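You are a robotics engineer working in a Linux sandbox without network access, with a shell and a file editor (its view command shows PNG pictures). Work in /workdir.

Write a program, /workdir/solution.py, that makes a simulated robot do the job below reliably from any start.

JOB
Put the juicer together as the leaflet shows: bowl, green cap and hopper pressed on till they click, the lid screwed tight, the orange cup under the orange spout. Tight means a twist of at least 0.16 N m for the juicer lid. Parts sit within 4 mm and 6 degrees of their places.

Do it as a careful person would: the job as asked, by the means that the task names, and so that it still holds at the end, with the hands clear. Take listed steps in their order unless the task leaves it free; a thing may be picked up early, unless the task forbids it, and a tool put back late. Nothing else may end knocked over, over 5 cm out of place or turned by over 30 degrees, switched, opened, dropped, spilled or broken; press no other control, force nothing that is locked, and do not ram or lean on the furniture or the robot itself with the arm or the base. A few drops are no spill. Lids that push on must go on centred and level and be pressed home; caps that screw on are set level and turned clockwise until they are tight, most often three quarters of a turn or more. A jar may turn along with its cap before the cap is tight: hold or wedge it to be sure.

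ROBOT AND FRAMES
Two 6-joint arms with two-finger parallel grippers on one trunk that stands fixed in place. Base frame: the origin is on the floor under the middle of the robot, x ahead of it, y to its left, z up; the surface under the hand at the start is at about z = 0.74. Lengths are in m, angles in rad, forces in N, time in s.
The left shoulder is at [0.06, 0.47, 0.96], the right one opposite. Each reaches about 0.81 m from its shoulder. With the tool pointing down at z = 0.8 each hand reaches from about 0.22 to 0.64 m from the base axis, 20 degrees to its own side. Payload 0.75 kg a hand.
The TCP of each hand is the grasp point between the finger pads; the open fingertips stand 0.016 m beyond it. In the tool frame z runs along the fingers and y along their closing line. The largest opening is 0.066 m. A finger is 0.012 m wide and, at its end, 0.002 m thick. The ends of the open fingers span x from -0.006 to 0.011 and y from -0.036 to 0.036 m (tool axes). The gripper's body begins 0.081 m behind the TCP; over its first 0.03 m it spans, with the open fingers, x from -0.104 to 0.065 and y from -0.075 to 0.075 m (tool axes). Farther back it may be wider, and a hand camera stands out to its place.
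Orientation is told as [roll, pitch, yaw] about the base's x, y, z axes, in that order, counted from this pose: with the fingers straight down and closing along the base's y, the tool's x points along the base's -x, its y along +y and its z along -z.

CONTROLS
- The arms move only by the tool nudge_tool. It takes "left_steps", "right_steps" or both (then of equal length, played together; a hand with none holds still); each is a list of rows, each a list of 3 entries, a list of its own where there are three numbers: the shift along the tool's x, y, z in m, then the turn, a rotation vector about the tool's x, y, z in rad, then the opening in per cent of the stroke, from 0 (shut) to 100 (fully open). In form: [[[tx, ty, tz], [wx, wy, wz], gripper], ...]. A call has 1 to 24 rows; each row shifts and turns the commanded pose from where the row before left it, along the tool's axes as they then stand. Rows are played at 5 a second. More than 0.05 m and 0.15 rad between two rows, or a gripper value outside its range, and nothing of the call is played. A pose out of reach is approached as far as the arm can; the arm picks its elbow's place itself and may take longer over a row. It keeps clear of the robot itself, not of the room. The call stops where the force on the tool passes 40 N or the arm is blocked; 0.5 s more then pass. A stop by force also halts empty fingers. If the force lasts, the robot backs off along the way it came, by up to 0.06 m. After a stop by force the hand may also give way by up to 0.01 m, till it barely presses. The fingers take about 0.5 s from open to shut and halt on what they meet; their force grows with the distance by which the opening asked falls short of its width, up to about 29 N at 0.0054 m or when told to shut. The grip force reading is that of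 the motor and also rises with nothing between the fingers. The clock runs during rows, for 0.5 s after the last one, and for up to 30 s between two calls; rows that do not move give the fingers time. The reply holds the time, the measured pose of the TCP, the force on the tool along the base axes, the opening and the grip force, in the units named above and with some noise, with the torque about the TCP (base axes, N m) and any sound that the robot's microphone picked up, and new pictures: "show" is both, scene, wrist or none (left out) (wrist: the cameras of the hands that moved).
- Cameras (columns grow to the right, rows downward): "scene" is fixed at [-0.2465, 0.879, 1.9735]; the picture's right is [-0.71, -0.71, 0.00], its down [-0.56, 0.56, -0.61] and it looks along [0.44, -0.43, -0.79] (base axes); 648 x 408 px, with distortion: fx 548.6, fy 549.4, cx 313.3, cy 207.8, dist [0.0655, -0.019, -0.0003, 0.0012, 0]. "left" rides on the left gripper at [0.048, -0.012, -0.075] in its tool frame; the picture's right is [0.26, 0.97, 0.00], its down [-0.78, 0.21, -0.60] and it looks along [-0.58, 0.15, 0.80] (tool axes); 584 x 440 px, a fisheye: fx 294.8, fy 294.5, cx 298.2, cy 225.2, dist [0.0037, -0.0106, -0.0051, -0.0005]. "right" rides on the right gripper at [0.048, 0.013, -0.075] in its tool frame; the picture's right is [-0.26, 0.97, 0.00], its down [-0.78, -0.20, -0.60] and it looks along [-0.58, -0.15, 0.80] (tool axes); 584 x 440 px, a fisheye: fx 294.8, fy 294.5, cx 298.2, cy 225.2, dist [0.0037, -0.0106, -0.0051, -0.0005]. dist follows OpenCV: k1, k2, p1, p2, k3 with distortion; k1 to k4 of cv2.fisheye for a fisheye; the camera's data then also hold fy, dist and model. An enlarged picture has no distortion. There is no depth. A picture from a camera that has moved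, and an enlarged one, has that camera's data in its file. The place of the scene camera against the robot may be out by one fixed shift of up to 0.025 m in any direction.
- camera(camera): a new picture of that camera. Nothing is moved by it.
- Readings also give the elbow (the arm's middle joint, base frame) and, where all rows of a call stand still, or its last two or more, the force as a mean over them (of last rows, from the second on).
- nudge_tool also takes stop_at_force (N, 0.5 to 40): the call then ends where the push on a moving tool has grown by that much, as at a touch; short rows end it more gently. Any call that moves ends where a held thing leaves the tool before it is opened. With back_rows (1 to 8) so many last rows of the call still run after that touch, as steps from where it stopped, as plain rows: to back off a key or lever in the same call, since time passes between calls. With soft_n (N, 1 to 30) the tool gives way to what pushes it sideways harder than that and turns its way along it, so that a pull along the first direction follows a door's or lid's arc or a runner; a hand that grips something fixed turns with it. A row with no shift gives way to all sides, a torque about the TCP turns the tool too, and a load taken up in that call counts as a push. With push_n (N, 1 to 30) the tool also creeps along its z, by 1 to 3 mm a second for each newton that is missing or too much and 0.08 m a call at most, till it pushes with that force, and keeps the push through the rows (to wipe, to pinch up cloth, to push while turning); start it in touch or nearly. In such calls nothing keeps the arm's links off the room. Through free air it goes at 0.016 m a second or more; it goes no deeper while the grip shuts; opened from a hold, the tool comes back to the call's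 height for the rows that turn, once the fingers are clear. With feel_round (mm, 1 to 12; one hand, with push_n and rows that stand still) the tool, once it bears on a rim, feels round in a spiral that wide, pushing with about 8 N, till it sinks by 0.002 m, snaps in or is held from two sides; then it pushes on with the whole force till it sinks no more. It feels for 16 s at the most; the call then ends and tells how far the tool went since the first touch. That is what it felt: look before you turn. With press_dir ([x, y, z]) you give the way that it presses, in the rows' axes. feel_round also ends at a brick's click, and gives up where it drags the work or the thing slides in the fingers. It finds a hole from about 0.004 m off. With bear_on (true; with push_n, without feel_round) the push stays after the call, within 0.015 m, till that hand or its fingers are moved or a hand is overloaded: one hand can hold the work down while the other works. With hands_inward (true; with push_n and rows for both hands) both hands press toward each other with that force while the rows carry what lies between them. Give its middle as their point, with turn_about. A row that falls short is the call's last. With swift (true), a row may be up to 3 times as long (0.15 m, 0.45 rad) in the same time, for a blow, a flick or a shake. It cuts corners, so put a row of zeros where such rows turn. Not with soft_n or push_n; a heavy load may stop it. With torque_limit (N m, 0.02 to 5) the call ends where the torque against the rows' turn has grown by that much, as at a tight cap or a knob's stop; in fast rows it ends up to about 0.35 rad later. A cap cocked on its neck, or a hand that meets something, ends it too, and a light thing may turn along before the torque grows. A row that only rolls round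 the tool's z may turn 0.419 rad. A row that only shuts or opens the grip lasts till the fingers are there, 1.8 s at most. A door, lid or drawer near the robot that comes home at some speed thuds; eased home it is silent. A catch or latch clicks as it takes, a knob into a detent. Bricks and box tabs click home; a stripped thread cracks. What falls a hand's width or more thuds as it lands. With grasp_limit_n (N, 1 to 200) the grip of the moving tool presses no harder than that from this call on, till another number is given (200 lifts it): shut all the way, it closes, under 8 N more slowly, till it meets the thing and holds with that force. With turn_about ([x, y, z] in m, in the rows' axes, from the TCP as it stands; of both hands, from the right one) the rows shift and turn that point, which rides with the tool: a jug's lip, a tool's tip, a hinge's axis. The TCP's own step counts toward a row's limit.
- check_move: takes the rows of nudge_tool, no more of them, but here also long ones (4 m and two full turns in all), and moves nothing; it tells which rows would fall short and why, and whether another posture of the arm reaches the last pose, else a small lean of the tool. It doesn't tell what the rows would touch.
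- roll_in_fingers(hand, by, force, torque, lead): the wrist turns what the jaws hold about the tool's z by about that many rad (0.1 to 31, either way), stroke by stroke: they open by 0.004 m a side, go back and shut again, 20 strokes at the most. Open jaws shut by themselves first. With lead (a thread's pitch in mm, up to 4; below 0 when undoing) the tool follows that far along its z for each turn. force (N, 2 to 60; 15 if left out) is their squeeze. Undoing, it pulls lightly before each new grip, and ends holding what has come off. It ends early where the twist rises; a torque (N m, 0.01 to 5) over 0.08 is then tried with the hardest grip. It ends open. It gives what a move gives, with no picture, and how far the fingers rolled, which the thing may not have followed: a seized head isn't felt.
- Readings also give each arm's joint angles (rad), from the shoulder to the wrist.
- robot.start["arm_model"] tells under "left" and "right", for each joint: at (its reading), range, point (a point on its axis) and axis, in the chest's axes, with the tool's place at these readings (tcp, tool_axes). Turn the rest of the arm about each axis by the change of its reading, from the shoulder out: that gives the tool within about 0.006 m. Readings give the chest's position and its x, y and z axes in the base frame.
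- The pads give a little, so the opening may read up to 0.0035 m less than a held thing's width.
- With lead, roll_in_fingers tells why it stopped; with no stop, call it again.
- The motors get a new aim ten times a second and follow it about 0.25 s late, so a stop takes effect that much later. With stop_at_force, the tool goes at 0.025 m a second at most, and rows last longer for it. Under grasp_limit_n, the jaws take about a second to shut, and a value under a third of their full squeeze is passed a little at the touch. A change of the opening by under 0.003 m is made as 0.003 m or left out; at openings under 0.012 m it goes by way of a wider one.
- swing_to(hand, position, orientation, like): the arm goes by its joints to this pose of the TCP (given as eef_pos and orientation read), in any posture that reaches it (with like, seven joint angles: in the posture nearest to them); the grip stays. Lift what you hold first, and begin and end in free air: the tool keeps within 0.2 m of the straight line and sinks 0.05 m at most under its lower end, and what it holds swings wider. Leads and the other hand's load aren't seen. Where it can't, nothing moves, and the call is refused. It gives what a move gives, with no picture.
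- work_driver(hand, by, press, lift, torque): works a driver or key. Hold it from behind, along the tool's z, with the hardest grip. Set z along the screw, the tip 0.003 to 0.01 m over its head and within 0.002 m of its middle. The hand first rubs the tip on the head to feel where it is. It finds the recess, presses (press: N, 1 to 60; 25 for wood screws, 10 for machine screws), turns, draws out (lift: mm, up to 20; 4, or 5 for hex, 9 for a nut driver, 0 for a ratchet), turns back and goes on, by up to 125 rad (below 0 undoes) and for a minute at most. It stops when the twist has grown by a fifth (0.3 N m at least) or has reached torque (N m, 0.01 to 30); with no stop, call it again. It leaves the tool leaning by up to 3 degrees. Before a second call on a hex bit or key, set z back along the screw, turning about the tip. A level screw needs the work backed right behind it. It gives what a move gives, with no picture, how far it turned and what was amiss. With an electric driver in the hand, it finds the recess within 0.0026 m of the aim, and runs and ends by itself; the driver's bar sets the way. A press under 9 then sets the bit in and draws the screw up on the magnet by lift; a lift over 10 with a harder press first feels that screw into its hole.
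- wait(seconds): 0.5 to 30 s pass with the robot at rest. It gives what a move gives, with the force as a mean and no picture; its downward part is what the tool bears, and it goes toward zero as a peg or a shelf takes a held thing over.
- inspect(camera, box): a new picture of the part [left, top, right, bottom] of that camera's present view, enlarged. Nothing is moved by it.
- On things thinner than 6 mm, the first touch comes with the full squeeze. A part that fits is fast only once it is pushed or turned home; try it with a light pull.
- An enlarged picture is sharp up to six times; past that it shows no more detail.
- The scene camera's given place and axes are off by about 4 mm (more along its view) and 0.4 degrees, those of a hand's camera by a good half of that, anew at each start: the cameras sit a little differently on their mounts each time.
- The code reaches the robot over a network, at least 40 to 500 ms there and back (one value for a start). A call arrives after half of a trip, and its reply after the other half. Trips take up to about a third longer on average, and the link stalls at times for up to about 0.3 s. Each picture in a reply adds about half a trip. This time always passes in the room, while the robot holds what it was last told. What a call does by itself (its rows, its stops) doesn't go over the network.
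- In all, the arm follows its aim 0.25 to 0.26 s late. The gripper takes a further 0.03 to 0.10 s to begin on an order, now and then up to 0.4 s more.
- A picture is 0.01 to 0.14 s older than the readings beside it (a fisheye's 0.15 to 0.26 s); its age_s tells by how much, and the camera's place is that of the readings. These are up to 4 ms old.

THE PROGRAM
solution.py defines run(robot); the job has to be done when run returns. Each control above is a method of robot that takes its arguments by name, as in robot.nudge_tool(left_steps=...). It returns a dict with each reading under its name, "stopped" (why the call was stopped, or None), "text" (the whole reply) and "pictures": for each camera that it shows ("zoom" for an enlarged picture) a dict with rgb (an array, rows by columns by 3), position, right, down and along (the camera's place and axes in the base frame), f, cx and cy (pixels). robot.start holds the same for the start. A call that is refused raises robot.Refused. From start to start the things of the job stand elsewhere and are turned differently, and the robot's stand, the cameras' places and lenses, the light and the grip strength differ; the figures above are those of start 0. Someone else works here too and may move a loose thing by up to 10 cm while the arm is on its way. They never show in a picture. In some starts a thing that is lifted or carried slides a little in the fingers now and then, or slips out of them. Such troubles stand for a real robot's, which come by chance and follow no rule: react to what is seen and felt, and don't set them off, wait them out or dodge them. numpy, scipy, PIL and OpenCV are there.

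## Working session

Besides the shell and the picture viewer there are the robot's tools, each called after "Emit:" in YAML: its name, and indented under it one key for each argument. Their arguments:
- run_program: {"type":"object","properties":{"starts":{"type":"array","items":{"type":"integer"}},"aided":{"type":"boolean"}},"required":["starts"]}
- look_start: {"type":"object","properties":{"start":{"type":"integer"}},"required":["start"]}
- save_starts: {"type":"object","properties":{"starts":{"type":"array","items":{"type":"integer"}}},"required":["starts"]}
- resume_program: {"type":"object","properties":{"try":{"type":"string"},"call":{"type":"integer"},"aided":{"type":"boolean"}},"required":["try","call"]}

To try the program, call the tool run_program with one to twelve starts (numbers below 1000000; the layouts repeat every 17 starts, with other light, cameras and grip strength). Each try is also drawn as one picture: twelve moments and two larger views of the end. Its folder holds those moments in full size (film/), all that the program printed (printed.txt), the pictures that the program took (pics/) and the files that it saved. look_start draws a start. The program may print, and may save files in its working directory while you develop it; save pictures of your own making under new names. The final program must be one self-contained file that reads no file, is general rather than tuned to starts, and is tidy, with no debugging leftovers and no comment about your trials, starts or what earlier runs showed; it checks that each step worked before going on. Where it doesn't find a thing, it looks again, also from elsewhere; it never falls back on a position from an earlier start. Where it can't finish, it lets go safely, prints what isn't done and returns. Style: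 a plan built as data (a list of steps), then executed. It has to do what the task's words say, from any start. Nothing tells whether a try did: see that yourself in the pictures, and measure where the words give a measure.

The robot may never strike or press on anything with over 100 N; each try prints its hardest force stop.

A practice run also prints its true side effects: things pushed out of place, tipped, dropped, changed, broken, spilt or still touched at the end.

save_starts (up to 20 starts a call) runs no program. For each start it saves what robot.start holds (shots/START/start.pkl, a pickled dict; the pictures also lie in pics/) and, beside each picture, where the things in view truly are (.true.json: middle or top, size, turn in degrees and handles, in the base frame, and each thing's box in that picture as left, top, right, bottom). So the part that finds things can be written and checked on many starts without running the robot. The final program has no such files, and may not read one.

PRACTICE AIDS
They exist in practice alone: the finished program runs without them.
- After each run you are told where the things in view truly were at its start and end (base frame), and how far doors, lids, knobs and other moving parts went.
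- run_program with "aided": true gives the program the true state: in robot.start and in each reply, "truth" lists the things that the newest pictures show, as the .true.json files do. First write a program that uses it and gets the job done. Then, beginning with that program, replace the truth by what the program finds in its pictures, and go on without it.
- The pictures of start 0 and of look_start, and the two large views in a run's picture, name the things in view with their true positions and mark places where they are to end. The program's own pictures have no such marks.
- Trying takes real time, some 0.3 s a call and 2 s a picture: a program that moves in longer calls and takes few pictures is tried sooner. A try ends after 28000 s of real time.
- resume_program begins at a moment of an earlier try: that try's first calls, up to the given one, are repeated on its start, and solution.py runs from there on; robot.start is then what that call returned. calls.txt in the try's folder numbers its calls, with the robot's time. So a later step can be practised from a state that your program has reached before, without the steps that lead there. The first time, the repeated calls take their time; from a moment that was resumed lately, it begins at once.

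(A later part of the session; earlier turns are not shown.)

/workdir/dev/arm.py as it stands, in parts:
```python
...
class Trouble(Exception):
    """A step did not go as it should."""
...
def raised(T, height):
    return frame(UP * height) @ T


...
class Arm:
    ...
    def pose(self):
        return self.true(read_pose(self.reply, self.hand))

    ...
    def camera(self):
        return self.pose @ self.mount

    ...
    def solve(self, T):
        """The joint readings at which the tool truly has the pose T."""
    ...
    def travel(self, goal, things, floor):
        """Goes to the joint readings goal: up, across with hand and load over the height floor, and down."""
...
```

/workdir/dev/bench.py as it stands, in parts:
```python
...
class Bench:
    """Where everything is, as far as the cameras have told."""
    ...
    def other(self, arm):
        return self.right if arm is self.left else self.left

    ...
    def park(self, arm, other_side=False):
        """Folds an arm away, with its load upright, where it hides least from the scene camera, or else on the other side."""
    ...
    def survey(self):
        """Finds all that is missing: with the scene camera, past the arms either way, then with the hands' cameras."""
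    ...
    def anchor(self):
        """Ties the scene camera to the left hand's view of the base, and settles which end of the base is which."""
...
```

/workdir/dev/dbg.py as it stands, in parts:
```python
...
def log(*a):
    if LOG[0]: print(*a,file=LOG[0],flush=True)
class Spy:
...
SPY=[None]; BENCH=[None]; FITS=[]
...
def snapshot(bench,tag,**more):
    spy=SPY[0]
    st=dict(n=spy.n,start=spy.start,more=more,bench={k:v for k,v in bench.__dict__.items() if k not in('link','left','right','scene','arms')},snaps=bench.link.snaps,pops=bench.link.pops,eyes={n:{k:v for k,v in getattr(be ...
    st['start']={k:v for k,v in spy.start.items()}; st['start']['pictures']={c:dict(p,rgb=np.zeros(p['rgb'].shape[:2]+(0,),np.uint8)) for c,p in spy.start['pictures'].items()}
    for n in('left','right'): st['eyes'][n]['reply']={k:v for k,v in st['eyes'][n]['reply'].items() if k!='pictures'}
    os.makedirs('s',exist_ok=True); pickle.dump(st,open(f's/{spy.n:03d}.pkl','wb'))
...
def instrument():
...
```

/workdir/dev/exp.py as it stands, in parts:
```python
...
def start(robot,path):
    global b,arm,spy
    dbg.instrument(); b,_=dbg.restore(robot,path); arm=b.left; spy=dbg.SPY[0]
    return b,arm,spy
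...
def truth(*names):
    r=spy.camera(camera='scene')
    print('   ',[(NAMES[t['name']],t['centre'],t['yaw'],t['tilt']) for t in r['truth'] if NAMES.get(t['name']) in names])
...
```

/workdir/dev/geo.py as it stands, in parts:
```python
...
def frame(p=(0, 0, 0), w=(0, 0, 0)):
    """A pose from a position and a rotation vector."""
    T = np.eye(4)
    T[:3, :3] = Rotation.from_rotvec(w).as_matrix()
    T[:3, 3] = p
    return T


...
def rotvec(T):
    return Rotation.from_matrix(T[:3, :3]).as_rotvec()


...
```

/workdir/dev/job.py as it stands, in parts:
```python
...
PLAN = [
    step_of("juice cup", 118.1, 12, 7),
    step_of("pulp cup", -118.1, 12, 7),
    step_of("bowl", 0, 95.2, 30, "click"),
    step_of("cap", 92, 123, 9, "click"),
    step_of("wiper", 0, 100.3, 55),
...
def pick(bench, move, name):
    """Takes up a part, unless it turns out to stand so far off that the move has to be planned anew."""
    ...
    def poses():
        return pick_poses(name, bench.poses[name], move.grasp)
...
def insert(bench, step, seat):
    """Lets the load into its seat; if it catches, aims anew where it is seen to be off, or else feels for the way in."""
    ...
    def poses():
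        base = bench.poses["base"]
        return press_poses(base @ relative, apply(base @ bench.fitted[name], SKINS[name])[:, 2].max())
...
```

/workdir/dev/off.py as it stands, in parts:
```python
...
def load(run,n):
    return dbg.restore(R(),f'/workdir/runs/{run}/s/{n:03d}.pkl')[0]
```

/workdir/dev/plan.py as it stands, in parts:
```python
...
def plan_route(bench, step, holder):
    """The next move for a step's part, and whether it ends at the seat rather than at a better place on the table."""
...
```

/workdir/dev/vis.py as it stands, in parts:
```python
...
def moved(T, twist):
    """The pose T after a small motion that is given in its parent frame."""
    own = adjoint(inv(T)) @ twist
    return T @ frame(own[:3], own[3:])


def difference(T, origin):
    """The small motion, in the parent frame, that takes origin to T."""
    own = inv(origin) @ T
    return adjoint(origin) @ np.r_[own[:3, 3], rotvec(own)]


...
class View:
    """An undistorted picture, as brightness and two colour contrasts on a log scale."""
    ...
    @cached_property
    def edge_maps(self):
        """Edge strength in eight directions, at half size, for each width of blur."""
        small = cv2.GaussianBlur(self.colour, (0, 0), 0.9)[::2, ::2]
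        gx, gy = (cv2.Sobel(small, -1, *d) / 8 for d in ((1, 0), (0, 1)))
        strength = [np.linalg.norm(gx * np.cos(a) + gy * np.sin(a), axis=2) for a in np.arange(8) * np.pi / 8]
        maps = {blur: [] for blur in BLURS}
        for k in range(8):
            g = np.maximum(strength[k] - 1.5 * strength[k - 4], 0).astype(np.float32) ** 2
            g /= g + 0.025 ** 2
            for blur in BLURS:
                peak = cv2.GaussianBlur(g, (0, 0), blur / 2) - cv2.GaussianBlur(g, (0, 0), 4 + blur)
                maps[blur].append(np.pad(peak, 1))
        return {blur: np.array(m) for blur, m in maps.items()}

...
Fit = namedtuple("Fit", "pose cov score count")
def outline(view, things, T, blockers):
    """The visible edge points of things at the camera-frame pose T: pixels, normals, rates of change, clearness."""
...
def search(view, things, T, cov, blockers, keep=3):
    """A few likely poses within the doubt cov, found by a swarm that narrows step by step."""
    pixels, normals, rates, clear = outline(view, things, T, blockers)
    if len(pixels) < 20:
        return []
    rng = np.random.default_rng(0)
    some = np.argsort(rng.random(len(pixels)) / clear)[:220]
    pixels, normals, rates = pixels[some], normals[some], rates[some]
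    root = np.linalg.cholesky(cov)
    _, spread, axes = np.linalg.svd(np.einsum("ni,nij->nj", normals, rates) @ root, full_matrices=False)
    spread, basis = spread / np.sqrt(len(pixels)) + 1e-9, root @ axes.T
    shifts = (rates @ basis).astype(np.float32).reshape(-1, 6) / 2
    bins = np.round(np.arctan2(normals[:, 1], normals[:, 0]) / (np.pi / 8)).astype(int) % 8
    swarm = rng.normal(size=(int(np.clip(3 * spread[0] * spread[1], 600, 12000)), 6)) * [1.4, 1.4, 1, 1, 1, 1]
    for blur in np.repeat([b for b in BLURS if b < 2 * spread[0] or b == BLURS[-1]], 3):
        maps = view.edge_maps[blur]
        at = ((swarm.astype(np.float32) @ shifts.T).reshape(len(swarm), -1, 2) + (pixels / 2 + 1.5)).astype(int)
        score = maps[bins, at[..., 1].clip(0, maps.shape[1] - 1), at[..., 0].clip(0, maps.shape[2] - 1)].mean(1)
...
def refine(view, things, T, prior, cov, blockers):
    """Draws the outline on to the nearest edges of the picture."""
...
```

```bash
cd /workdir/dev; cat > x_drop.py <<'EOF'
import sys; sys.path.insert(0,'/workdir/dev')
import dbg
from dbg import *
DROP=[None]
_run=A.Arm.run
def run_(s,rows,**o):
    k=DROP[0]
    if s.load and k is not None and len(rows)>3 and not o:
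        DROP[0]=None; k=min(k,len(rows)-2); w=min(100,100*(s.width+0.007)/STROKE)
        rows=[list(r) for r in rows[:k+2]]
        for r in rows[k:]: r[2]=w
        _run(s,rows); s.lead,s.heading=np.zeros(6),np.zeros(6)
        log(f'   DROPPED {s.load} at row {k} z {(s.pose@s.hold)[2,3]-0.74:.2f}')
        raise Trouble('the held thing left the tool (staged)')
    return _run(s,rows,**o)
A.Arm.run=run_
def run(robot):
    dbg.instrument(); dbg.SPY[0]=spy=Spy(robot); b=Bench(spy); dbg.BENCH[0]=b
    rng=np.random.default_rng(int(abs(robot.start['left_eef_pos'][0])*1e4))
    b.survey(); b.anchor()
    for st in [PLAN[k] for k in rng.permutation(10)]:
        try:
            for _ in range(2):
                m,direct=plan_route(b,st,None); J.pick(b,m,st.part)
                if m.arm.load: break
            arm=m.arm; p0=(arm.pose@arm.hold)[:3,3]; DROP[0]=int(rng.choice([0,1,2,3,3,5,8,12]))
            k=DROP[0]
            try: b.travel(arm,arm.solve(raised(m.target@inv(arm.hold),0.06)))
            except Trouble: pass
            p1=(arm.pose@arm.hold)[:3,3]; arm.load=None; b.park(arm); b.park(b.other(arm))
            spy.truth.pop(st.part,None); spy.camera(camera='scene'); t=spy.truth.get(st.part)
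            print(st.part,'row',k,'h',round(p1[2]-.74,2),'tilt',t and t['tilt'],'foot',t and t['foot_top_z'][0],'away',t and np.round((t['centre'][:2]-p1[:2])*1000))
            if t: b.poses[st.part]=frame((*t['centre'][:2],.74))
            dbg.snapshot(b,'',part=st.part)
        except Trouble as e:
            print(st.part,'trouble',e)
            for a in b.arms: a.load=None
EOF
cat > /workdir/solution.py <<'EOF'
import sys; sys.path.insert(0,'/workdir/dev')
import x_drop
def run(robot): x_drop.run(robot)
EOF
rm -f DUMP
```

```text
(no output)
```

Emit:
run_program:
  starts: [13,14,15,16]
  aided: true

```text
start 13: the program ran to its end; ended at 276 s after 169 calls; force stops 0; side effects: none; picture: runs/036_start13/film.png
truly, at the start (base frame, m): juicer base middle [0.446, 0.296, 0.802], turned -96.0 degrees; juice cup middle [0.319, 0.058, 0.779], turned -121.0 degrees; pulp cup middle [0.336, -0.112, 0.779], turned -69.0 degrees; wiper frame middle [0.559, 0.769, 0.775], turned 110.0 degrees; juicer strainer middle [0.559, 0.042, 0.782], turned 97.0 degrees; juicer auger middle [0.289, 0.229, 0.787], turned -59.0 degrees; food pusher middle [0.445, 0.067, 0.786], turned 17.0 degrees; juicer bowl middle [0.323, 0.647, 0.77], turned -78.0 degrees; drip stop cap middle [0.314, 0.341, 0.751], turned 77.0 degrees; juicer lid middle [0.504, 0.551, 0.792], turned -92.0 degrees; juicer hopper middle [0.563, -0.193, 0.758], turned 137.0 degrees
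truly, at the end (base frame, m): juicer base middle [0.446, 0.296, 0.802], turned -96.0 degrees; juice cup middle [0.266, 0.054, 0.779], turned -67.0 degrees; pulp cup middle [0.367, -0.201, 0.779], turned -68.0 degrees; wiper frame middle [0.556, 0.773, 0.775], turned 109.0 degrees; juicer strainer middle [0.631, 0.102, 0.776], turned -38.0 degrees; juicer auger middle [0.422, 0.317, 0.861], turned -29.0 degrees; food pusher middle [0.395, 0.124, 0.764], turned 76.0 degrees; juicer bowl middle [0.322, 0.646, 0.77], turned -80.0 degrees; drip stop cap middle [0.425, 0.164, 0.765], turned -66.0 degrees; juicer lid middle [0.537, 0.55, 0.785], turned 65.0 degrees; juicer hopper middle [0.561, -0.186, 0.758], turned 140.0 degrees
bowl row 0 h 0.11 tilt 0 foot 0.74 away [17.  2.]
pulp cup trouble the pulp cup is not in the fingers
strainer row 5 h 0.18 tilt 73 foot 0.706 away [115. -56.]
pusher trouble the pusher is not where it was
cap row 8 h 0.18 tilt 103 foot 0.75 away [-10. -37.]
auger row 12 h 0.16 tilt 81 foot 0.814 away [-23.  23.]
wiper row 0 h 0.1 tilt 0 foot 0.74 away [0. 3.]
juice cup trouble the juice cup is not where it was
lid row 8 h 0.2 tilt 118 foot 0.703 away [ 73. 224.]
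hopper row 0 h 0.1 tilt 0 foot 0.74 away [ 0. 12.]

start 14: the program ran to its end; ended at 242 s after 170 calls; force stops 0; side effects: none; picture: runs/036_start14/film.png
truly, at the start (base frame, m): juicer base middle [0.43, 0.301, 0.802], turned 14.0 degrees; juice cup middle [0.393, -0.265, 0.779], turned 136.0 degrees; pulp cup middle [0.312, -0.165, 0.779], turned -69.0 degrees; wiper frame middle [0.407, 0.758, 0.775], turned -172.0 degrees; juicer strainer middle [0.472, 0.093, 0.782], turned 132.0 degrees; juicer auger middle [0.279, -0.047, 0.787], turned -25.0 degrees; food pusher middle [0.511, -0.036, 0.786], turned -96.0 degrees; juicer bowl middle [0.305, 0.552, 0.77], turned -98.0 degrees; drip stop cap middle [0.321, 0.134, 0.751], turned 157.0 degrees; juicer lid middle [0.624, 0.569, 0.792], turned -86.0 degrees; juicer hopper middle [0.543, -0.217, 0.758], turned 78.0 degrees
truly, at the end (base frame, m): juicer base middle [0.43, 0.301, 0.802], turned 14.0 degrees; juice cup middle [0.254, 0.24, 0.769], turned 26.0 degrees; pulp cup middle [0.312, -0.165, 0.779], turned -69.0 degrees; wiper frame middle [0.407, 0.758, 0.775], turned -172.0 degrees; juicer strainer middle [0.415, 0.094, 0.777], turned 109.0 degrees; juicer auger middle [0.279, -0.047, 0.787], turned -25.0 degrees; food pusher middle [0.511, -0.036, 0.786], turned -96.0 degrees; juicer bowl middle [0.284, 0.565, 0.77], turned -92.0 degrees; drip stop cap middle [0.321, 0.134, 0.751], turned 157.0 degrees; juicer lid middle [0.563, 0.46, 0.792], turned -56.0 degrees; juicer hopper middle [0.565, -0.314, 0.758], turned 80.0 degrees
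juice cup row 12 h 0.14 tilt 88 foot 0.725 away [-28. 180.]
lid row 8 h 0.19 tilt 0 foot 0.74 away [24. 50.]
hopper trouble the hopper is not where it was
strainer row 2 h 0.15 tilt 72 foot 0.698 away [-51.   3.]
bowl row 3 h 0.15 tilt 0 foot 0.74 away [-15.  25.]
wiper trouble the pulp cup is not where it was
cap trouble the strainer is not where it was
pusher trouble the strainer is not where it was
pulp cup trouble the pulp cup is not where it was
auger trouble the auger is not where it was

start 15: the program crashed; ended at 98 s after 99 calls; force stops 0; side effects: none; picture: runs/036_start15/film.png
truly, at the start (base frame, m): juicer base middle [0.348, 0.106, 0.802], turned 2.0 degrees; juice cup middle [0.43, -0.098, 0.779], turned 155.0 degrees; pulp cup middle [0.265, -0.261, 0.779], turned -49.0 degrees; wiper frame middle [0.529, 0.566, 0.775], turned -33.0 degrees; juicer strainer middle [0.616, -0.155, 0.782], turned -22.0 degrees; juicer auger middle [0.328, -0.052, 0.787], turned 178.0 degrees; food pusher middle [0.42, -0.215, 0.786], turned 121.0 degrees; juicer bowl middle [0.276, 0.425, 0.77], turned -105.0 degrees; drip stop cap middle [0.338, -0.155, 0.751], turned -127.0 degrees; juicer lid middle [0.494, 0.352, 0.792], turned 151.0 degrees; juicer hopper middle [0.509, -0.339, 0.758], turned 164.0 degrees; juicer leaflet middle [0.704, 0.139, 0.873], turned -90.0 degrees
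truly, at the end (base frame, m): juicer base middle [0.348, 0.106, 0.802], turned 2.0 degrees; juice cup middle [0.43, -0.098, 0.779], turned 155.0 degrees; pulp cup middle [0.265, -0.261, 0.779], turned -49.0 degrees; wiper frame middle [0.529, 0.566, 0.775], turned -33.0 degrees; juicer strainer middle [0.616, -0.155, 0.782], turned -22.0 degrees; juicer auger middle [0.328, -0.052, 0.787], turned 178.0 degrees; food pusher middle [0.42, -0.215, 0.786], turned 121.0 degrees; juicer bowl middle [0.276, 0.425, 0.77], turned -105.0 degrees; drip stop cap middle [0.338, -0.155, 0.751], turned -127.0 degrees; juicer lid middle [0.494, 0.352, 0.792], turned 151.0 degrees; juicer hopper middle [0.509, -0.339, 0.758], turned 164.0 degrees; juicer leaflet middle [0.704, 0.139, 0.873], turned -90.0 degrees
Traceback (most recent call last):
  File "solution.py", line 3, in run
    def run(robot): x_drop.run(robot)
                    ~~~~~~~~~~^^^^^^^
  File "/workdir/dev/x_drop.py", line 20, in run
    b.survey(); b.anchor()
                ~~~~~~~~^^
  File "/workdir/dev/dbg.py", line 75, in g
    r=f(*a,**k)
  File "/workdir/dev/bench.py", line 223, in anchor
    self.review(before[:3, 3])
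    ~~~~~~~~~~~^^^^^^^^^^^^^^^
  File "/workdir/dev/bench.py", line 149, in review
    raise self.lose(name)
arm.Trouble: the pulp cup is not where it was

start 16: the program ran to its end; ended at 205 s after 145 calls; force stops 0; side effects: none; picture: runs/036_start16/film.png
truly, at the start (base frame, m): juicer base middle [0.437, 0.203, 0.802], turned -93.0 degrees; juice cup middle [0.308, -0.126, 0.779], turned 171.0 degrees; pulp cup middle [0.288, -0.282, 0.779], turned -52.0 degrees; wiper frame middle [0.479, 0.713, 0.775], turned 30.0 degrees; juicer strainer middle [0.545, -0.051, 0.782], turned -70.0 degrees; juicer auger middle [0.268, 0.106, 0.787], turned -105.0 degrees; food pusher middle [0.249, -0.032, 0.786], turned 124.0 degrees; juicer bowl middle [0.273, 0.513, 0.77], turned -103.0 degrees; drip stop cap middle [0.314, 0.258, 0.751], turned 23.0 degrees; juicer lid middle [0.455, 0.478, 0.792], turned -96.0 degrees; juicer hopper middle [0.501, -0.253, 0.758], turned -117.0 degrees; juicer leaflet middle [0.678, 0.334, 0.873], turned -88.0 degrees
truly, at the end (base frame, m): juicer base middle [0.437, 0.203, 0.802], turned -93.0 degrees; juice cup middle [0.308, -0.126, 0.779], turned 171.0 degrees; pulp cup middle [0.288, -0.282, 0.779], turned -52.0 degrees; wiper frame middle [0.444, 0.692, 0.775], turned 29.0 degrees; juicer strainer middle [0.545, -0.051, 0.782], turned -70.0 degrees; juicer auger middle [0.268, 0.111, 0.787], turned -106.0 degrees; food pusher middle [0.249, -0.032, 0.786], turned 124.0 degrees; juicer bowl middle [0.259, 0.518, 0.77], turned -116.0 degrees; drip stop cap middle [0.317, 0.254, 0.751], turned 22.0 degrees; juicer lid middle [0.455, 0.478, 0.792], turned -96.0 degrees; juicer hopper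 middle [0.404, -0.235, 0.758], turned -116.0 degrees
bowl row 3 h 0.15 tilt 0 foot 0.74 away [-35.   4.]
juice cup trouble the juice cup is not where it was
pusher trouble the pusher is not where it was
hopper trouble the hopper is not where it was
cap row 3 h 0.17 tilt 0 foot 0.74 away [-58.  41.]
auger trouble the left arm was stopped in row 7 (left hand): the held thing left the tool
lid trouble the lid is not where it was
strainer trouble the hopper is not where it was
pulp cup trouble the pulp cup is not where it was
wiper row 3 h 0.15 tilt 0 foot 0.74 away [-53.   2.]
```

```bash
cd /workdir/runs; grep -v "seek" 036_start15/log.txt | cut -c1-220 | head -20; echo; grep -v "seek" 036_start16/log.txt | cut -c1-200 | head -60
```

```text
  scan [47 t=7.5] cpu 24.2 missing ['strainer', 'juice cup', 'pusher', 'pulp cup'] base [35, 1] -1d bowl [39, 2] -0d lid [35, -1] wipe [37, 0] hopp [30, -3] auge [36, 5] cap [33, 1]
  scan [70 t=52.9] cpu 5.4 missing ['strainer', 'juice cup', 'pusher', 'pulp cup'] base [35, 1] -1d bowl [39, 2] -0d lid [35, -1] wipe [37, 0] hopp [30, -3] auge [36, 5] cap [33, 1]
  scan [89 t=73.7] cpu 4.9 missing ['strainer', 'pusher'] base [35, 1] -1d bowl [39, 2] -0d lid [35, -1] wipe [37, 0] hopp [30, -3] auge [36, 5] cap [33, 1] leaf [68, 145] -1d juic [-22, -24] pulp [305, 325]
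  scan [95 t=91.8] cpu 1.4 missing [] base [35, 1] -1d bowl [39, 2] -0d lid [35, -1] wipe [37, 0] hopp [30, -3] auge [36, 5] cap [33, 1] leaf [68, 145] -1d juic [-22, -24] pulp [305, 325] stra [-5, -7] push [-10, 0]
   [97] calibrate tips 0.59 n=497 d=[-0.   1.   1.6] [-0.2 -0.1  0.1]
   [98] anchor base 0.45 n=1115 d=[-43.6 -13.4  -2. ] [-2.   0.1 -2.2]
   [98] anchor base 0.67 n=1113 d=[-0.1 -0.2  3.9] [-0.8  1.1  0.1]
   [98] anchor base 0.62 n=1106 d=[0.2 0.2 4. ] [ 0.8 -1.1  0. ]
   [99] review base 0.66 n=1800 d=[-0.8 -1.   0.6] [-0.  -0.   0.5]
   [99] review auger 0.62 n=222 d=[ 1.3 -0.2 -4. ] [-0.1  0.1 -0. ]
   [99] review pulp cup 0.22 n=241 d=[  7.  -18.1  -1.6] [-0.2 -0.  -0.3]

  scan [29 t=8.5] cpu 16.9 missing ['juice cup', 'pusher', 'pulp cup'] base [17, -8] 0d bowl [17, -8] 1d lid [16, -9] wipe [14, -8] stra [19, -10] hopp [20, -11] auge [18, -4] cap [19, -12]
  scan [44 t=36.8] cpu 3.4 missing ['juice cup', 'pusher', 'pulp cup'] base [17, -8] 0d bowl [17, -8] 1d lid [16, -9] wipe [14, -8] stra [19, -10] hopp [20, -11] auge [18, -4] cap [19, -12] leaf [12, 
  scan [56 t=47.0] cpu 3.4 missing [] base [17, -8] 0d bowl [17, -8] 1d lid [16, -9] wipe [14, -8] stra [19, -10] hopp [20, -11] auge [18, -4] cap [19, -12] leaf [12, -3] 0d juic [24, 50] push [20, 28
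   [58] calibrate tips 0.53 n=510 d=[-2.9  2.3  3.8] [-0.1 -0.   0.1]
   [59] anchor base 0.43 n=1048 d=[-38.2 -19.7   1. ] [-0.3 -0.3  1.2]
   [59] anchor base 0.72 n=1183 d=[-1.2 -7.9 22.8] [-2.4  3.9  2.2]
   [59] anchor base 0.61 n=1188 d=[ 1.2  7.9 22.8] [ 2.4 -3.9  2.2]
   [60] review base 0.70 n=782 d=[ 2.6  2.2 -1.9] [-0.   0.  -0.2]
   [60] review cap 0.85 n=42 d=[-1.1  2.  -1.6] [0.1 0.  0. ]
   [60] review pulp cup 0.50 n=139 d=[-5.8 10.4 -6.2] [0.3 0.2 0. ]
  anchor [60 t=53.7] cpu 1.4 base [6, 11] 0d bowl [6, 11] 1d lid [6, 10] wipe [4, 11] stra [9, 9] hopp [9, 8] auge [7, 15] cap [8, 7] leaf [2, 16] 0d juic [13, 69] push [10, 47] pulp [126, 657]
   [62] sight bowl 0.69 n=883 d=[ -0.4 -11.3   1.1] [0.1 0.  1.1]
   [65] sight bowl 0.68 n=987 d=[ 0.8  0.3 -0.1] [ 0.4 -0.4 -0.4]
   [70] check_hold bowl 0.56 n=880 d=[ 0.3  1.8 -0.5] [ 0.7 -0.   0.1]
  pick [70 t=68.7] cpu 1.0 w 0.0021 f 32.8
   [71 t=70.8] {} heard: thud
   DROPPED bowl at row 3 z 0.15
   [75] sight juice cup 0.20 n=228 d=[ -1.8 -62.4   2.2] [-3.5 -0.9 -0.2]
   [77] sight pusher 0.22 n=197 d=[  0.  -52.8   6.6] [-3.8 -0.   0. ]
   [81] calibrate tips 0.49 n=445 d=[-0.8 -0.2 -2. ] [ 0.  -0.2  0. ]
   [82] sight hopper 0.86 n=536 d=[-20.7  -9.2  -8.7] [-2.6  2.4  1.2]
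   [83] review strainer 0.85 n=494 d=[ 0.3 -2.  -1.8] [ 0.  0. -0.]
   TRUTH hopper [0.501, -0.253, 0.758] -> [0.404, -0.235, 0.758] yaw -117.0->-116.0 tilt 0
   [88] sight hopper 0.06 n=713 d=[4.5 4.2 5. ] [ 0.3 -0.2 -0.3]
   [92] sight cap 0.87 n=203 d=[ 4.4 -8.8 -0.7] [-0.  -0.2 -0. ]
   [93] review base 0.76 n=1106 d=[-0.4 -0.5  0.5] [-0. -0.  0.]
   [93] review pulp cup 0.54 n=234 d=[-4.6 10.5 -6. ] [0.2 0.1 0. ]
   [96] sight cap 0.80 n=325 d=[-0.9 -2.5  0.1] [-0.4  0.5  0. ]
   [101] check_hold cap 0.59 n=322 d=[ 3.5  0.4 -2.2] [-1.3 -2.7  0.1]
  pick [101 t=125.2] cpu 1.3 w 0.0206 f 7.2
   [102 t=127.2] {} heard: thud
   DROPPED cap at row 3 z 0.17
   [106] sight auger 0.78 n=264 d=[  6.9 -11.7  -1.1] [ 0.  -0.8 -0. ]
   [107] review base 0.78 n=1350 d=[-0.2 -0.2  0.2] [-0.  -0.   0.1]
   [107] review cap 0.85 n=74 d=[ 7.6  8.1 -2.4] [ 0.1 -0.1  0.1]
   [109] sight auger 0.78 n=404 d=[-0.7 -0.9  1.1] [ 0. -0.  0.]
   [116 t=147.8] {} stopped in row 7 (left hand): the held thing left the tool; the commanded pose is now the measured one [-1.2, -0.3, 0.5]
   [118] sight lid 0.30 n=1231 d=[-22.2   5.1   2.6] [-1.7  1.   0. ]
   [122] sight strainer 0.76 n=403 d=[6.9 6.5 5.7] [ 1.4 -0.8 -0.1]
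   [123] review base 0.75 n=1027 d=[0.2 0.1 0.1] [-0.  -0.   0.2]
   [123] review hopper 0.14 n=234 d=[-17.1   0.5 -10.5] [ 0.2  0.3 -0.2]
   [127] sight pulp cup 0.22 n=251 d=[-30.6 -32.4  -0.6] [-1.1  0.3  0. ]
   [129] sight wiper 0.37 n=726 d=[-23.8  -7.3  -4.5] [ 1.2  1.8 -0.3]
   [130] review lid 0.69 n=950 d=[ 0.1 -0.9 -1.2] [ 0.  0. -0.]
   [133] sight wiper 0.78 n=692 d=[-2.2  3.   7.6] [-1.  -1.3 -0.1]
   [141] check_hold wiper 0.79 n=784 d=[-0.   0.7 -0.9] [ 0.2 -0.4 -0.2]
  pick [141 t=194.4] cpu 1.0 w 0.0048 f 32.6
   [142 t=196.4] {} heard: thud
   DROPPED wiper at row 3 z 0.15
```

```bash
cd /workdir/runs; ls 036_start16/pics | head -70 | tr '\n' ' '; grep -E "seek (juice|pulp|push)" 036_start16/log.txt | cut -c1-100; cat ../mm.py
```

```text
000_left.json 000_left.png 000_right.json 000_right.png 000_scene.json 000_scene.png 004_zoom.json 004_zoom.png 005_zoom.json 005_zoom.png 007_zoom.json 007_zoom.png 008_zoom.json 008_zoom.png 009_zoom.json 009_zoom.png 011_zoom.json 011_zoom.png 012_zoom.json 012_zoom.png 013_zoom.json 013_zoom.png 014_zoom.json 014_zoom.png 015_zoom.json 015_zoom.png 016_zoom.json 016_zoom.png 017_zoom.json 017_zoom.png 018_zoom.json 018_zoom.png 019_zoom.json 019_zoom.png 020_zoom.json 020_zoom.png 021_zoom.json 021_zoom.png 023_zoom.json 023_zoom.png 024_zoom.json 024_zoom.png 025_zoom.json 025_zoom.png 026_zoom.json 026_zoom.png 027_zoom.json 027_zoom.png 028_zoom.json 028_zoom.png 029_zoom.json 029_zoom.png 030_zoom.json 030_zoom.png 031_zoom.json 031_zoom.png 032_zoom.json 032_zoom.png 033_zoom.json 033_zoom.png 037_zoom.json 037_zoom.png 038_zoom.json 038_zoom.png 039_zoom.json 039_zoom.png 040_zoom.json 040_zoom.png 042_zoom.json 042_zoom.png    [17] seek pusher 0.13 n=322 d=[-5.7  1.7  0.5] [-0.  0. -0.]
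   [18] seek pusher 0.15 n=111 d=[ 2.2 24.8 -0.1] [0.1 0.  0.1]
   [19] seek pusher 0.31 n=297 d=[-3.5 -2.4 -0.8] [-0.  0. -0.]
   [20] seek pusher 0.14 n=322 d=[-12.6 -17.4  -0.6] [-0.1  0.1 -0.1]
   [21] seek pusher 0.28 n=288 d=[ -6.7 -18.2   3.7] [-0.1 -0.1 -0.1]
   [22] seek pusher 0.16 n=303 d=[ 2.7 -4.3  0.9] [-0. -0. -0.]
   [23] seek pulp cup 0.24 n=215 d=[18.5 20.6 -5.8] [0.2 0.  0.2]
   [24] seek pulp cup 0.09 n=419 d=[-18.6 -23.3  -3.1] [-0.1  0.1 -0.1]
   [25] seek pulp cup 0.11 n=399 d=[-6.2 12.2 -0.6] [0.  0.1 0. ]
   [26] seek pulp cup 0.18 n=156 d=[-31.4   4.3 -11.7] [ 0.3  0.2 -0.2]
   [27] seek pulp cup 0.20 n=162 d=[-24.9  -6.   -2.2] [-0.   0.2 -0.2]
   [28] seek pulp cup 0.18 n=227 d=[ 9.7 -0.4  0.7] [-0.  -0.   0.1]
   [33] seek pusher 0.11 n=301 d=[3.7 2.4 0.2] [ 0. -0.  0.]
   [34] seek pusher 0.11 n=197 d=[  1.8 -10.2   1.7] [-0.1 -0.  -0. ]
   [35] seek pusher 0.10 n=327 d=[ 7.7 12.2  0. ] [ 0.  -0.   0.1]
   [36] seek pusher 0.14 n=109 d=[ 2.3 25.2 -0.3] [0.1 0.  0.1]
   [37] seek pusher 0.12 n=214 d=[ 14.2 -21.6   6. ] [-0.2 -0.2 -0. ]
   [38] seek pusher 0.12 n=283 d=[-0.2 -2.8  0.1] [-0. -0. -0.]
   [39] seek pulp cup 0.12 n=397 d=[-20.3  12.   -2. ] [0.1 0.1 0. ]
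   [40] seek pulp cup 0.13 n=419 d=[ -1. -16.  -0.] [-0.  -0.  -0.1]
   [41] seek pulp cup 0.11 n=412 d=[  5.9 -21.7   0.6] [-0.1 -0.  -0.1]
   [42] seek pulp cup 0.11 n=371 d=[-6.2 21.3  0.1] [0.1 0.  0.1]
   [43] seek pulp cup 0.16 n=220 d=[26.7 -7.4 14.3] [-0.3 -0.2  0.1]
   [44] seek pulp cup 0.16 n=222 d=[ 4.8 -2.7 -1.4] [0. 0. 0.]
   [47] seek juice cup 0.02 n=182 d=[ 92.   29.2 -46. ] [  4.3 -13.9   0.8]
   [48] seek juice cup 0.73 n=56 d=[-16.7 -33.5 -12.3] [-1.4 -3.6 -4.2]
   [49] seek pusher 0.51 n=180 d=[-0.7  0.5 -3.8] [0.7 0.3 0. ]
   [50] seek pusher 0.20 n=348 d=[13.   0.3  0.2] [ 0.1 -0.2 -0. ]
   [51] seek pusher 0.00 n=0 d=[0. 0. 0.] [0. 0. 0.]
   [52] seek pusher 0.12 n=292 d=[  7.  -25.    1.1] [-0.   0.3 -0.1]
   [53] seek pusher 0.23 n=207 d=[ 0.3  2.4 -0.6] [ 0.3 -0.3 -0. ]
   [54] seek pusher 0.26 n=390 d=[-10.1 -27.4  -0.4] [-0.1  0.1  0. ]
   [55] seek pulp cup 0.59 n=332 d=[ 38.6 -10.6  -4.3] [ 0.4 -1.3 -0. ]
   [56] seek pulp cup 0.58 n=384 d=[ 25.5 -31.   -8.9] [ 0.2 -1.8 -0. ]
import sys, cv2, numpy as np
out=sys.argv[1]; n=int(sys.argv[2]); fs=sys.argv[3:]
ims=[cv2.imread(f) for f in fs]
h=max(i.shape[0] for i in ims); w=max(i.shape[1] for i in ims)
P=[]
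for i,f in zip(ims,fs):
    c=np.zeros((h,w,3),np.uint8); c[:i.shape[0],:i.shape[1]]=i
    cv2.putText(c,f.split('/')[-1][:-4],(3,14),0,0.5,(0,255,255),1); P.append(c)
while len(P)%n: P.append(P[0]*0)
cv2.imwrite(out,np.vstack([np.hstack(P[k:k+n]) for k in range(0,len(P),n)]))
```

```bash
cd /workdir/runs/036_start16; python3 ../../mm.py /workdir/v/a.png 2 pics/004_zoom.png pics/032_zoom.png pics/046_zoom.png o/055_seek_pulpcup.jpg 2>&1 | tail -1; ls pics | grep -E "^04[4-9].*png|^05.*png" | tr '\n' ' '; ls o | grep -E "^04[7-9]|^05" | grep jpg | tr '\n' ' '
```

```text
044_zoom.png 045_zoom.png 046_zoom.png 047_zoom.png 048_zoom.png 049_zoom.png 050_zoom.png 053_zoom.png 054_zoom.png 055_zoom.png 056_zoom.png 057_zoom.png 058_zoom.png 059_zoom.png 047_seek_juicecup.jpg 048_seek_juicecup.jpg 049_seek_pusher.jpg 050_seek_pusher.jpg 051_seek_pusher.jpg 052_seek_pusher.jpg 053_seek_pusher.jpg 054_seek_pusher.jpg 055_seek_pulpcup.jpg 056_seek_pulpcup.jpg 058_calibrate_tips.jpg 059_anchor_base.jpg 059_anchor_base2.jpg 059_anchor_base3.jpg 
```

```bash
cd /workdir/runs/036_start16; python3 ../../mm.py /workdir/v/a.png 2 pics/004_zoom.png pics/031_zoom.png pics/045_zoom.png o/055_seek_pulpcup.jpg
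```

```text
(no output)
```

View /workdir/v/a.png

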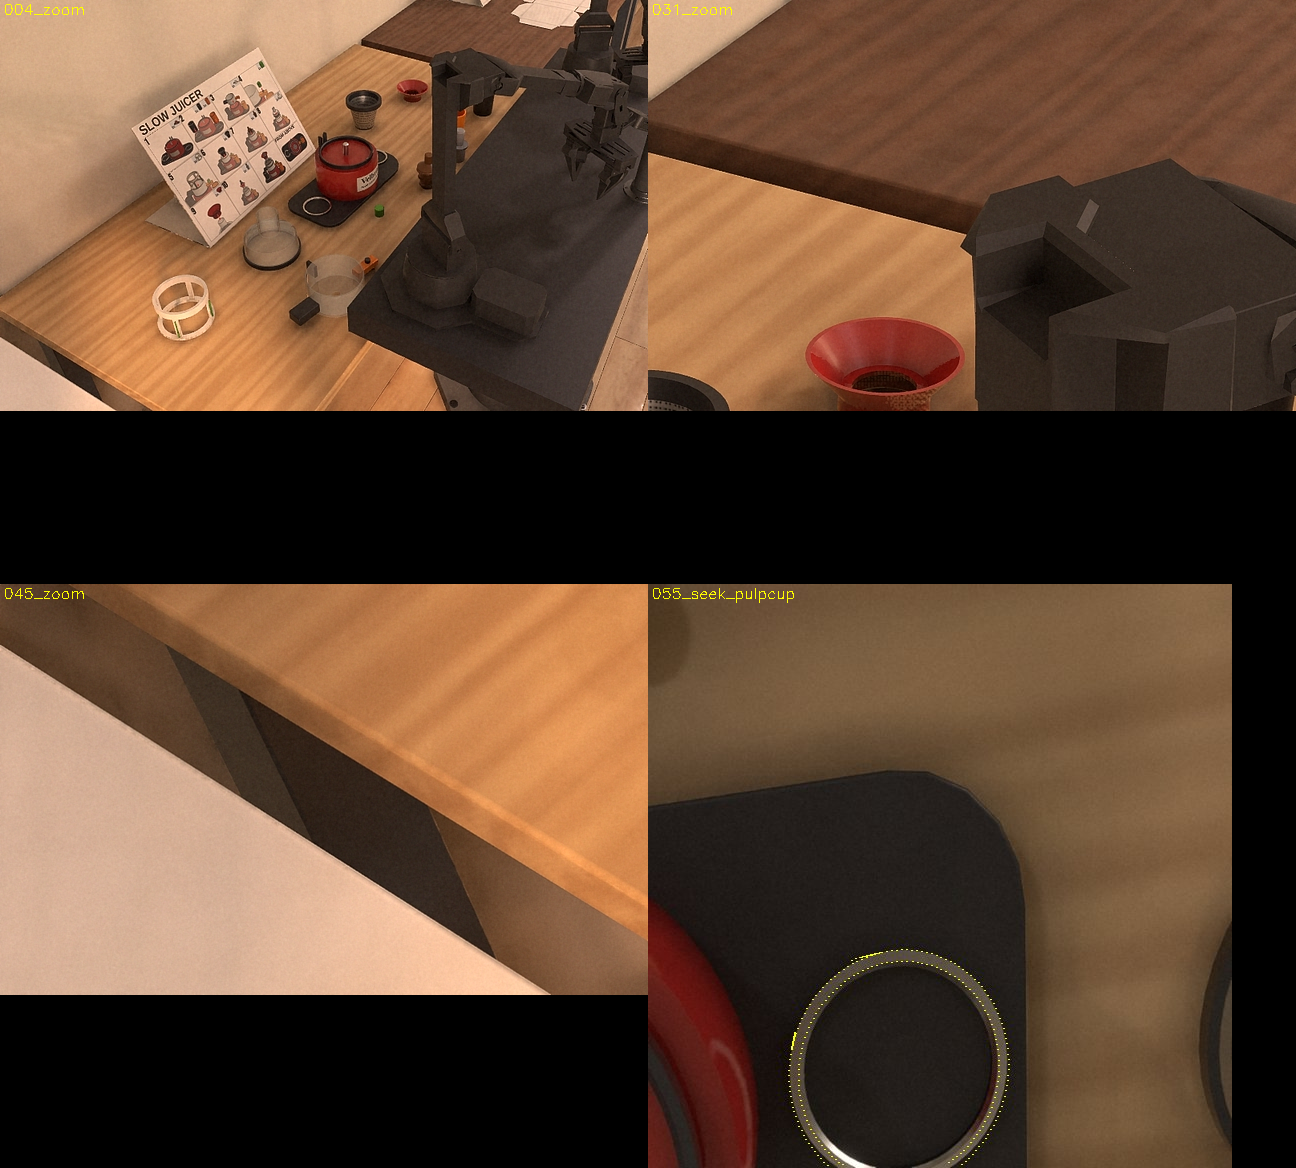

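```bash
cd /workdir/runs/036_start16; sed -n 28,36p calls.txt | tr '\n' ';'; python3 - <<'EOF'
import json,glob
for f in sorted(glob.glob('pics/0[2-4]*_zoom.json')):
    j=json.load(open(f)); 
    if j['f']<700: print(f,j['f'],j['position'])
EOF
```

```text
28 28.3 s inspect;29 29.0 s inspect;30 33.2 s nudge_tool;31 36.8 s nudge_tool;32 36.9 s inspect;33 37.5 s inspect;34 37.9 s inspect;35 38.3 s inspect;36 38.7 s inspect;pics/037_zoom.json 645.8 [-0.2685, 1.2465, 1.7219]
```

View /workdir/runs/036_start16/pics/037_zoom.png

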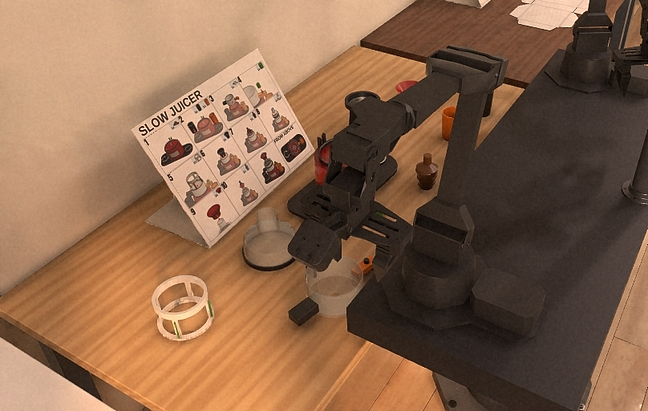

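```bash
cd /workdir/dev; cat > b_fit.py <<'EOF'
import glob,pickle,sys,time,os,re
import vis
from vis import *
def load(f):
    d=pickle.load(open(f,'rb')); p=dict(d['pic']); p['rgb']=cv2.imdecode(p['rgb'],1)
    return View(p),d
def files():
    fs=[f for f in sorted(glob.glob('/workdir/runs/03[56]_*/o/*.pkl')) if re.search('_(sight|check_hold|anchor|look_in_seat)_',f)]
    return fs
def heavy(view,d,n=8):
    best=Fit(*d['fit']); rng=np.random.default_rng(1); root=np.linalg.cholesky(d['cov'])
    for k in range(n):
        P=moved(d['prior'],root@rng.normal(size=6)*1.0)
        for T in search(view,d['things'],P,d['cov']*0.5,d['blockers']):
            f=refine(view,d['things'],T,d['prior'],d['cov'],d['blockers'])
            if f.score>best.score: best=f
    return best
if __name__=='__main__':
    part=int(sys.argv[1]); out={}
    fs=files(); rng=np.random.default_rng(0)
    for i,f in enumerate(fs):
        if i%2!=part: continue
        view,d=load(f); s=d['fit'][2]
        if s>0.6 and (i//2)%4: continue
        b=heavy(view,d,8 if s<0.6 else 1); out[f]=tuple(b)
        if b.score>s+0.08: print(f[14:],'%.2f -> %.2f'%(s,b.score),np.round((inv(d['prior'])@b.pose)[:3,3]*1000),flush=True)
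    pickle.dump(out,open(f'bench{part}.pkl','wb'))
EOF
export OMP_NUM_THREADS=1; python3 -c "import b_fit;print(len(b_fit.files()))"; time (python3 b_fit.py 0 > b0.txt & python3 b_fit.py 1 > b1.txt; wait); cat b0.txt b1.txt
```

```text
474
035_start11/o/159_check_hold_cap.pkl 0.53 -> 0.64 [ 1. -3. -1.]
035_start12/o/038_anchor_base.pkl 0.32 -> 0.40 [-8. 48.  6.]
035_start12/o/123_sight_pulpcup.pkl 0.84 -> 0.96 [ 1.  6. -0.]
035_start9/o/189_check_hold_cap.pkl 0.54 -> 0.81 [-1.  0.  5.]
035_start9/o/197_check_hold_cap.pkl 0.35 -> 0.45 [ 1. -0.  2.]
035_start9/o/204_check_hold_cap.pkl 0.38 -> 0.48 [2. 1. 1.]
035_start9/o/255_check_hold_cap.pkl 0.30 -> 0.41 [ 5. -8. -1.]
036_start13/o/135_sight_juicecup.pkl 0.09 -> 0.43 [-61.   3.  -3.]
036_start14/o/170_sight_auger.pkl 0.29 -> 0.69 [  8. -34.  -1.]
036_start16/o/127_sight_pulpcup.pkl 0.22 -> 0.48 [-26. -27.  -4.]
035_start12/o/099_sight_pulpcup.pkl 0.45 -> 0.94 [ -8. -36.  -1.]
035_start12/o/105_sight_pulpcup.pkl 0.38 -> 0.65 [-2. -2.  1.]
035_start9/o/254_check_hold_cap.pkl 0.26 -> 0.41 [  3. -10.  -1.]
036_start14/o/081_anchor_base.pkl 0.31 -> 0.64 [-35.  52.  11.]
036_start14/o/086_sight_juicecup.pkl 0.44 -> 0.81 [ 24. -25.   1.]
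036_start16/o/118_sight_lid.pkl 0.30 -> 0.72 [-21.   6.   1.]
036_start16/o/129_sight_wiper.pkl 0.37 -> 0.85 [-26.  -5.   2.]
real	1m49.945s
user	3m19.367s
sys	0m3.210s
```

```bash
cd /workdir/dev; cat > b_var.py <<'EOF'
from b_fit import *
import importlib
def cases():
    B={**pickle.load(open('bench0.pkl','rb')),**pickle.load(open('bench1.pkl','rb'))}; rng=np.random.default_rng(3); out=[]
    for f,b in sorted(B.items()):
        b=Fit(*b)
        if b.score<0.5: continue
        view,d=load(f)
        if b.score>d['fit'][2]+0.08: out.append(('hard',f,view,d,d['prior'],b))
        root=np.linalg.cholesky(d['cov']); z=rng.normal(size=6)*1.3
        px,nm,rates,_=outline(view,d['things'],b.pose,d['blockers'])
        s=np.linalg.svd(np.einsum("ni,nij->nj",nm,rates)@root,compute_uv=False)[0]/np.sqrt(len(px))
        if s>12 or rng.random()<0.3: out.append(('pert',f,view,d,moved(b.pose,root@z),b))
    return out
if __name__=='__main__':
    C=cases()
    for name in sys.argv[1:]:
        mod,fn=name.split('.'); fitf=getattr(importlib.import_module(mod),fn); res={}; t=0; bad=[]
        for kind,f,view,d,prior,b in C:
            v=importlib.import_module(mod).View.__new__(importlib.import_module(mod).View); v.__dict__.update({k:x for k,x in view.__dict__.items() if k!='edge_maps'})
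            t0=time.process_time(); r=fitf(v,d['things'],prior,d['cov'],d['blockers']); t+=time.process_time()-t0
            a=difference(b.pose,prior); pen=0.002*a@np.linalg.inv(d['cov'])@a
            ok=r.score>b.score-pen-0.06; res.setdefault(kind,[]).append(ok)
            if not ok: bad.append(f"{kind[0]}:{f[17:].replace('_start','').replace('/o/','/')[:-4]} {r.score:.2f}/{b.score:.2f}")
        print(name,{k:f'{sum(v)}/{len(v)}' for k,v in res.items()},f'{t/len(C):.2f}s', bad if len(bad)<13 else '',flush=True)
EOF
cat > v2.py <<'EOF'
from vis import *
import vis
def narrowed(view,things,T,cov,blockers,px):
    pixels,normals,rates,_=outline(view,things,T,blockers)
    J=np.einsum("ni,nij->nj",normals,rates)
    return np.linalg.inv(np.linalg.inv(cov)+J.T@J/max(len(J),1)/px**2)
def two(view,things,prior,cov,blockers=(),px=6,keep=3):
    starts=[T2 for T in search(view,things,prior,cov,blockers,keep) for T2 in search(view,things,T,narrowed(view,things,T,cov,blockers,px),blockers,1)]
    fits=[refine(view,things,T,prior,cov,blockers) for T in starts]
    return max(fits,key=lambda f:f.score,default=Fit(prior,cov,0.0,0))
def two10(*a): return two(*a,px=10)
EOF
export OMP_NUM_THREADS=1; time (python3 b_var.py vis.fit > b0.txt & python3 b_var.py v2.two v2.two10 > b1.txt; wait); cat b0.txt b1.txt
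```

```text
vis.fit {'pert': '92/104', 'hard': '0/10'} 0.25s 
v2.two {'pert': '90/104', 'hard': '7/10'} 0.52s 
v2.two10 {'pert': '92/104', 'hard': '7/10'} 0.54s 
real	2m8.833s
user	2m39.351s
sys	0m2.436s
```

```bash
cd /workdir/dev; cat > b_diag.py <<'EOF'
from b_var import *
import v2
np.set_printoptions(precision=0,suppress=True,linewidth=200)
C=cases(); pickle.dump([(k,f,p,tuple(b)) for k,f,v,d,p,b in C],open('cases.pkl','wb'))
for kind,f,view,d,prior,b in C:
    r=v2.two(view,d['things'],prior,d['cov'],d['blockers'])
    a=difference(b.pose,prior); m=a@np.linalg.inv(d['cov'])@a
    if r.score>b.score-0.002*m-0.06: continue
    px,nm,rates,_=outline(view,d['things'],prior,d['blockers'])
    s=np.linalg.svd(np.einsum("ni,nij->nj",nm,rates)@np.linalg.cholesky(d['cov']),compute_uv=False)/np.sqrt(len(px))
    e=inv(b.pose)@r.pose
    print(kind[0],f[17:].replace('_start','').replace('/o/','/')[:-4],f'{r.score:.2f}/{b.score:.2f} m2 {m:.0f} spread',s,'err',e[:3,3]*1000,np.degrees(rotvec(e)),len(px),b.count)
EOF
OMP_NUM_THREADS=1 python3 b_diag.py
```

```text
p 10/074_sight_pulpcup 0.58/0.76 m2 20 spread [38. 35.  4.  2.  2.  0.] err [ 4.  0. -1.] [ 0. -3.  2.] 386 342
p 10/180_check_hold_cap 0.50/0.58 m2 9 spread [21. 21.  4.  4.  3.  0.] err [-1. -0.  0.] [0. 2. 0.] 290 309
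p 10/199_check_hold_cap 0.50/0.61 m2 12 spread [22. 21.  4.  4.  3.  0.] err [-1.  0.  0.] [ 1.  1. -1.] 299 324
p 10/201_check_hold_cap 0.51/0.63 m2 3 spread [21. 20.  4.  4.  3.  0.] err [-1.  0.  1.] [1. 1. 3.] 291 324
p 10/205_check_hold_cap 0.46/0.61 m2 16 spread [21. 19.  4.  4.  3.  0.] err [-1.  1.  1.] [ 1.  2. -0.] 233 324
h 11/159_check_hold_cap 0.52/0.64 m2 3 spread [21. 19.  4.  4.  3.  0.] err [-1.  1.  0.] [0. 1. 0.] 264 276
p 11/159_check_hold_cap 0.51/0.64 m2 12 spread [21. 19.  4.  4.  2.  0.] err [-1.  1.  0.] [0. 1. 4.] 234 276
h 12/105_sight_pulpcup 0.40/0.65 m2 34 spread [10.  8.  2.  1.  0.  0.] err [ 7.  6. -2.] [ 4. -4. -0.] 484 499
h 12/123_sight_pulpcup 0.75/0.96 m2 1 spread [28. 26.  2.  1.  1.  0.] err [ 3. -5. -1.] [-4. -2.  0.] 311 199
p 12/123_sight_pulpcup 0.83/0.96 m2 8 spread [27. 25.  2.  1.  1.  0.] err [-0.  0.  0.] [0. 0. 1.] 312 199
p 12/214_check_hold_cap 0.49/0.57 m2 4 spread [22. 22.  4.  1.  1.  0.] err [-0.  1. -0.] [ 2.  1. -2.] 209 295
p 5/153_check_hold_cap 0.50/0.60 m2 16 spread [21. 19.  4.  4.  3.  0.] err [-1.  0.  0.] [1. 2. 2.] 249 305
p 9/075_sight_pulpcup 0.65/0.75 m2 15 spread [25. 23.  2.  1.  1.  0.] err [ 8.  2. -2.] [ 1. -6.  2.] 282 313
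p 9/173_check_hold_cap 0.44/0.51 m2 5 spread [20. 18.  4.  4.  3.  0.] err [-1.  0.  0.] [ 1.  1. -2.] 270 292
p 9/175_check_hold_cap 0.44/0.55 m2 5 spread [21. 19.  4.  4.  3.  0.] err [-1.  1.  1.] [ 1.  1. -1.] 273 290
p 9/179_check_hold_cap 0.45/0.56 m2 10 spread [21. 21.  4.  4.  3.  0.] err [-1.  1.  1.] [1. 1. 4.] 302 293
p 9/264_look_in_seat_cap3 0.44/0.55 m2 20 spread [10.  9.  1.  1.  0.  0.] err [ 2. -4. 15.] [-6. -2.  6.] 106 97
```

```bash
cd /workdir/runs; python3 ../mm.py /workdir/v/a.png 3 035_start11/o/159_check_hold_cap.jpg 035_start9/o/175_check_hold_cap.jpg 035_start9/o/189_check_hold_cap.jpg 035_start9/o/273_seek_cap.jpg 035_start9/o/298_seek_cap.jpg 035_start9/o/270_sight_cap.jpg; python3 -c "
import cv2; a=cv2.imread('/workdir/v/a.png'); print(a.shape); cv2.imwrite('/workdir/v/a.png',cv2.resize(a,None,fx=.75,fy=.75,interpolation=cv2.INTER_AREA))"
```

```text
(1168, 1944, 3)
```

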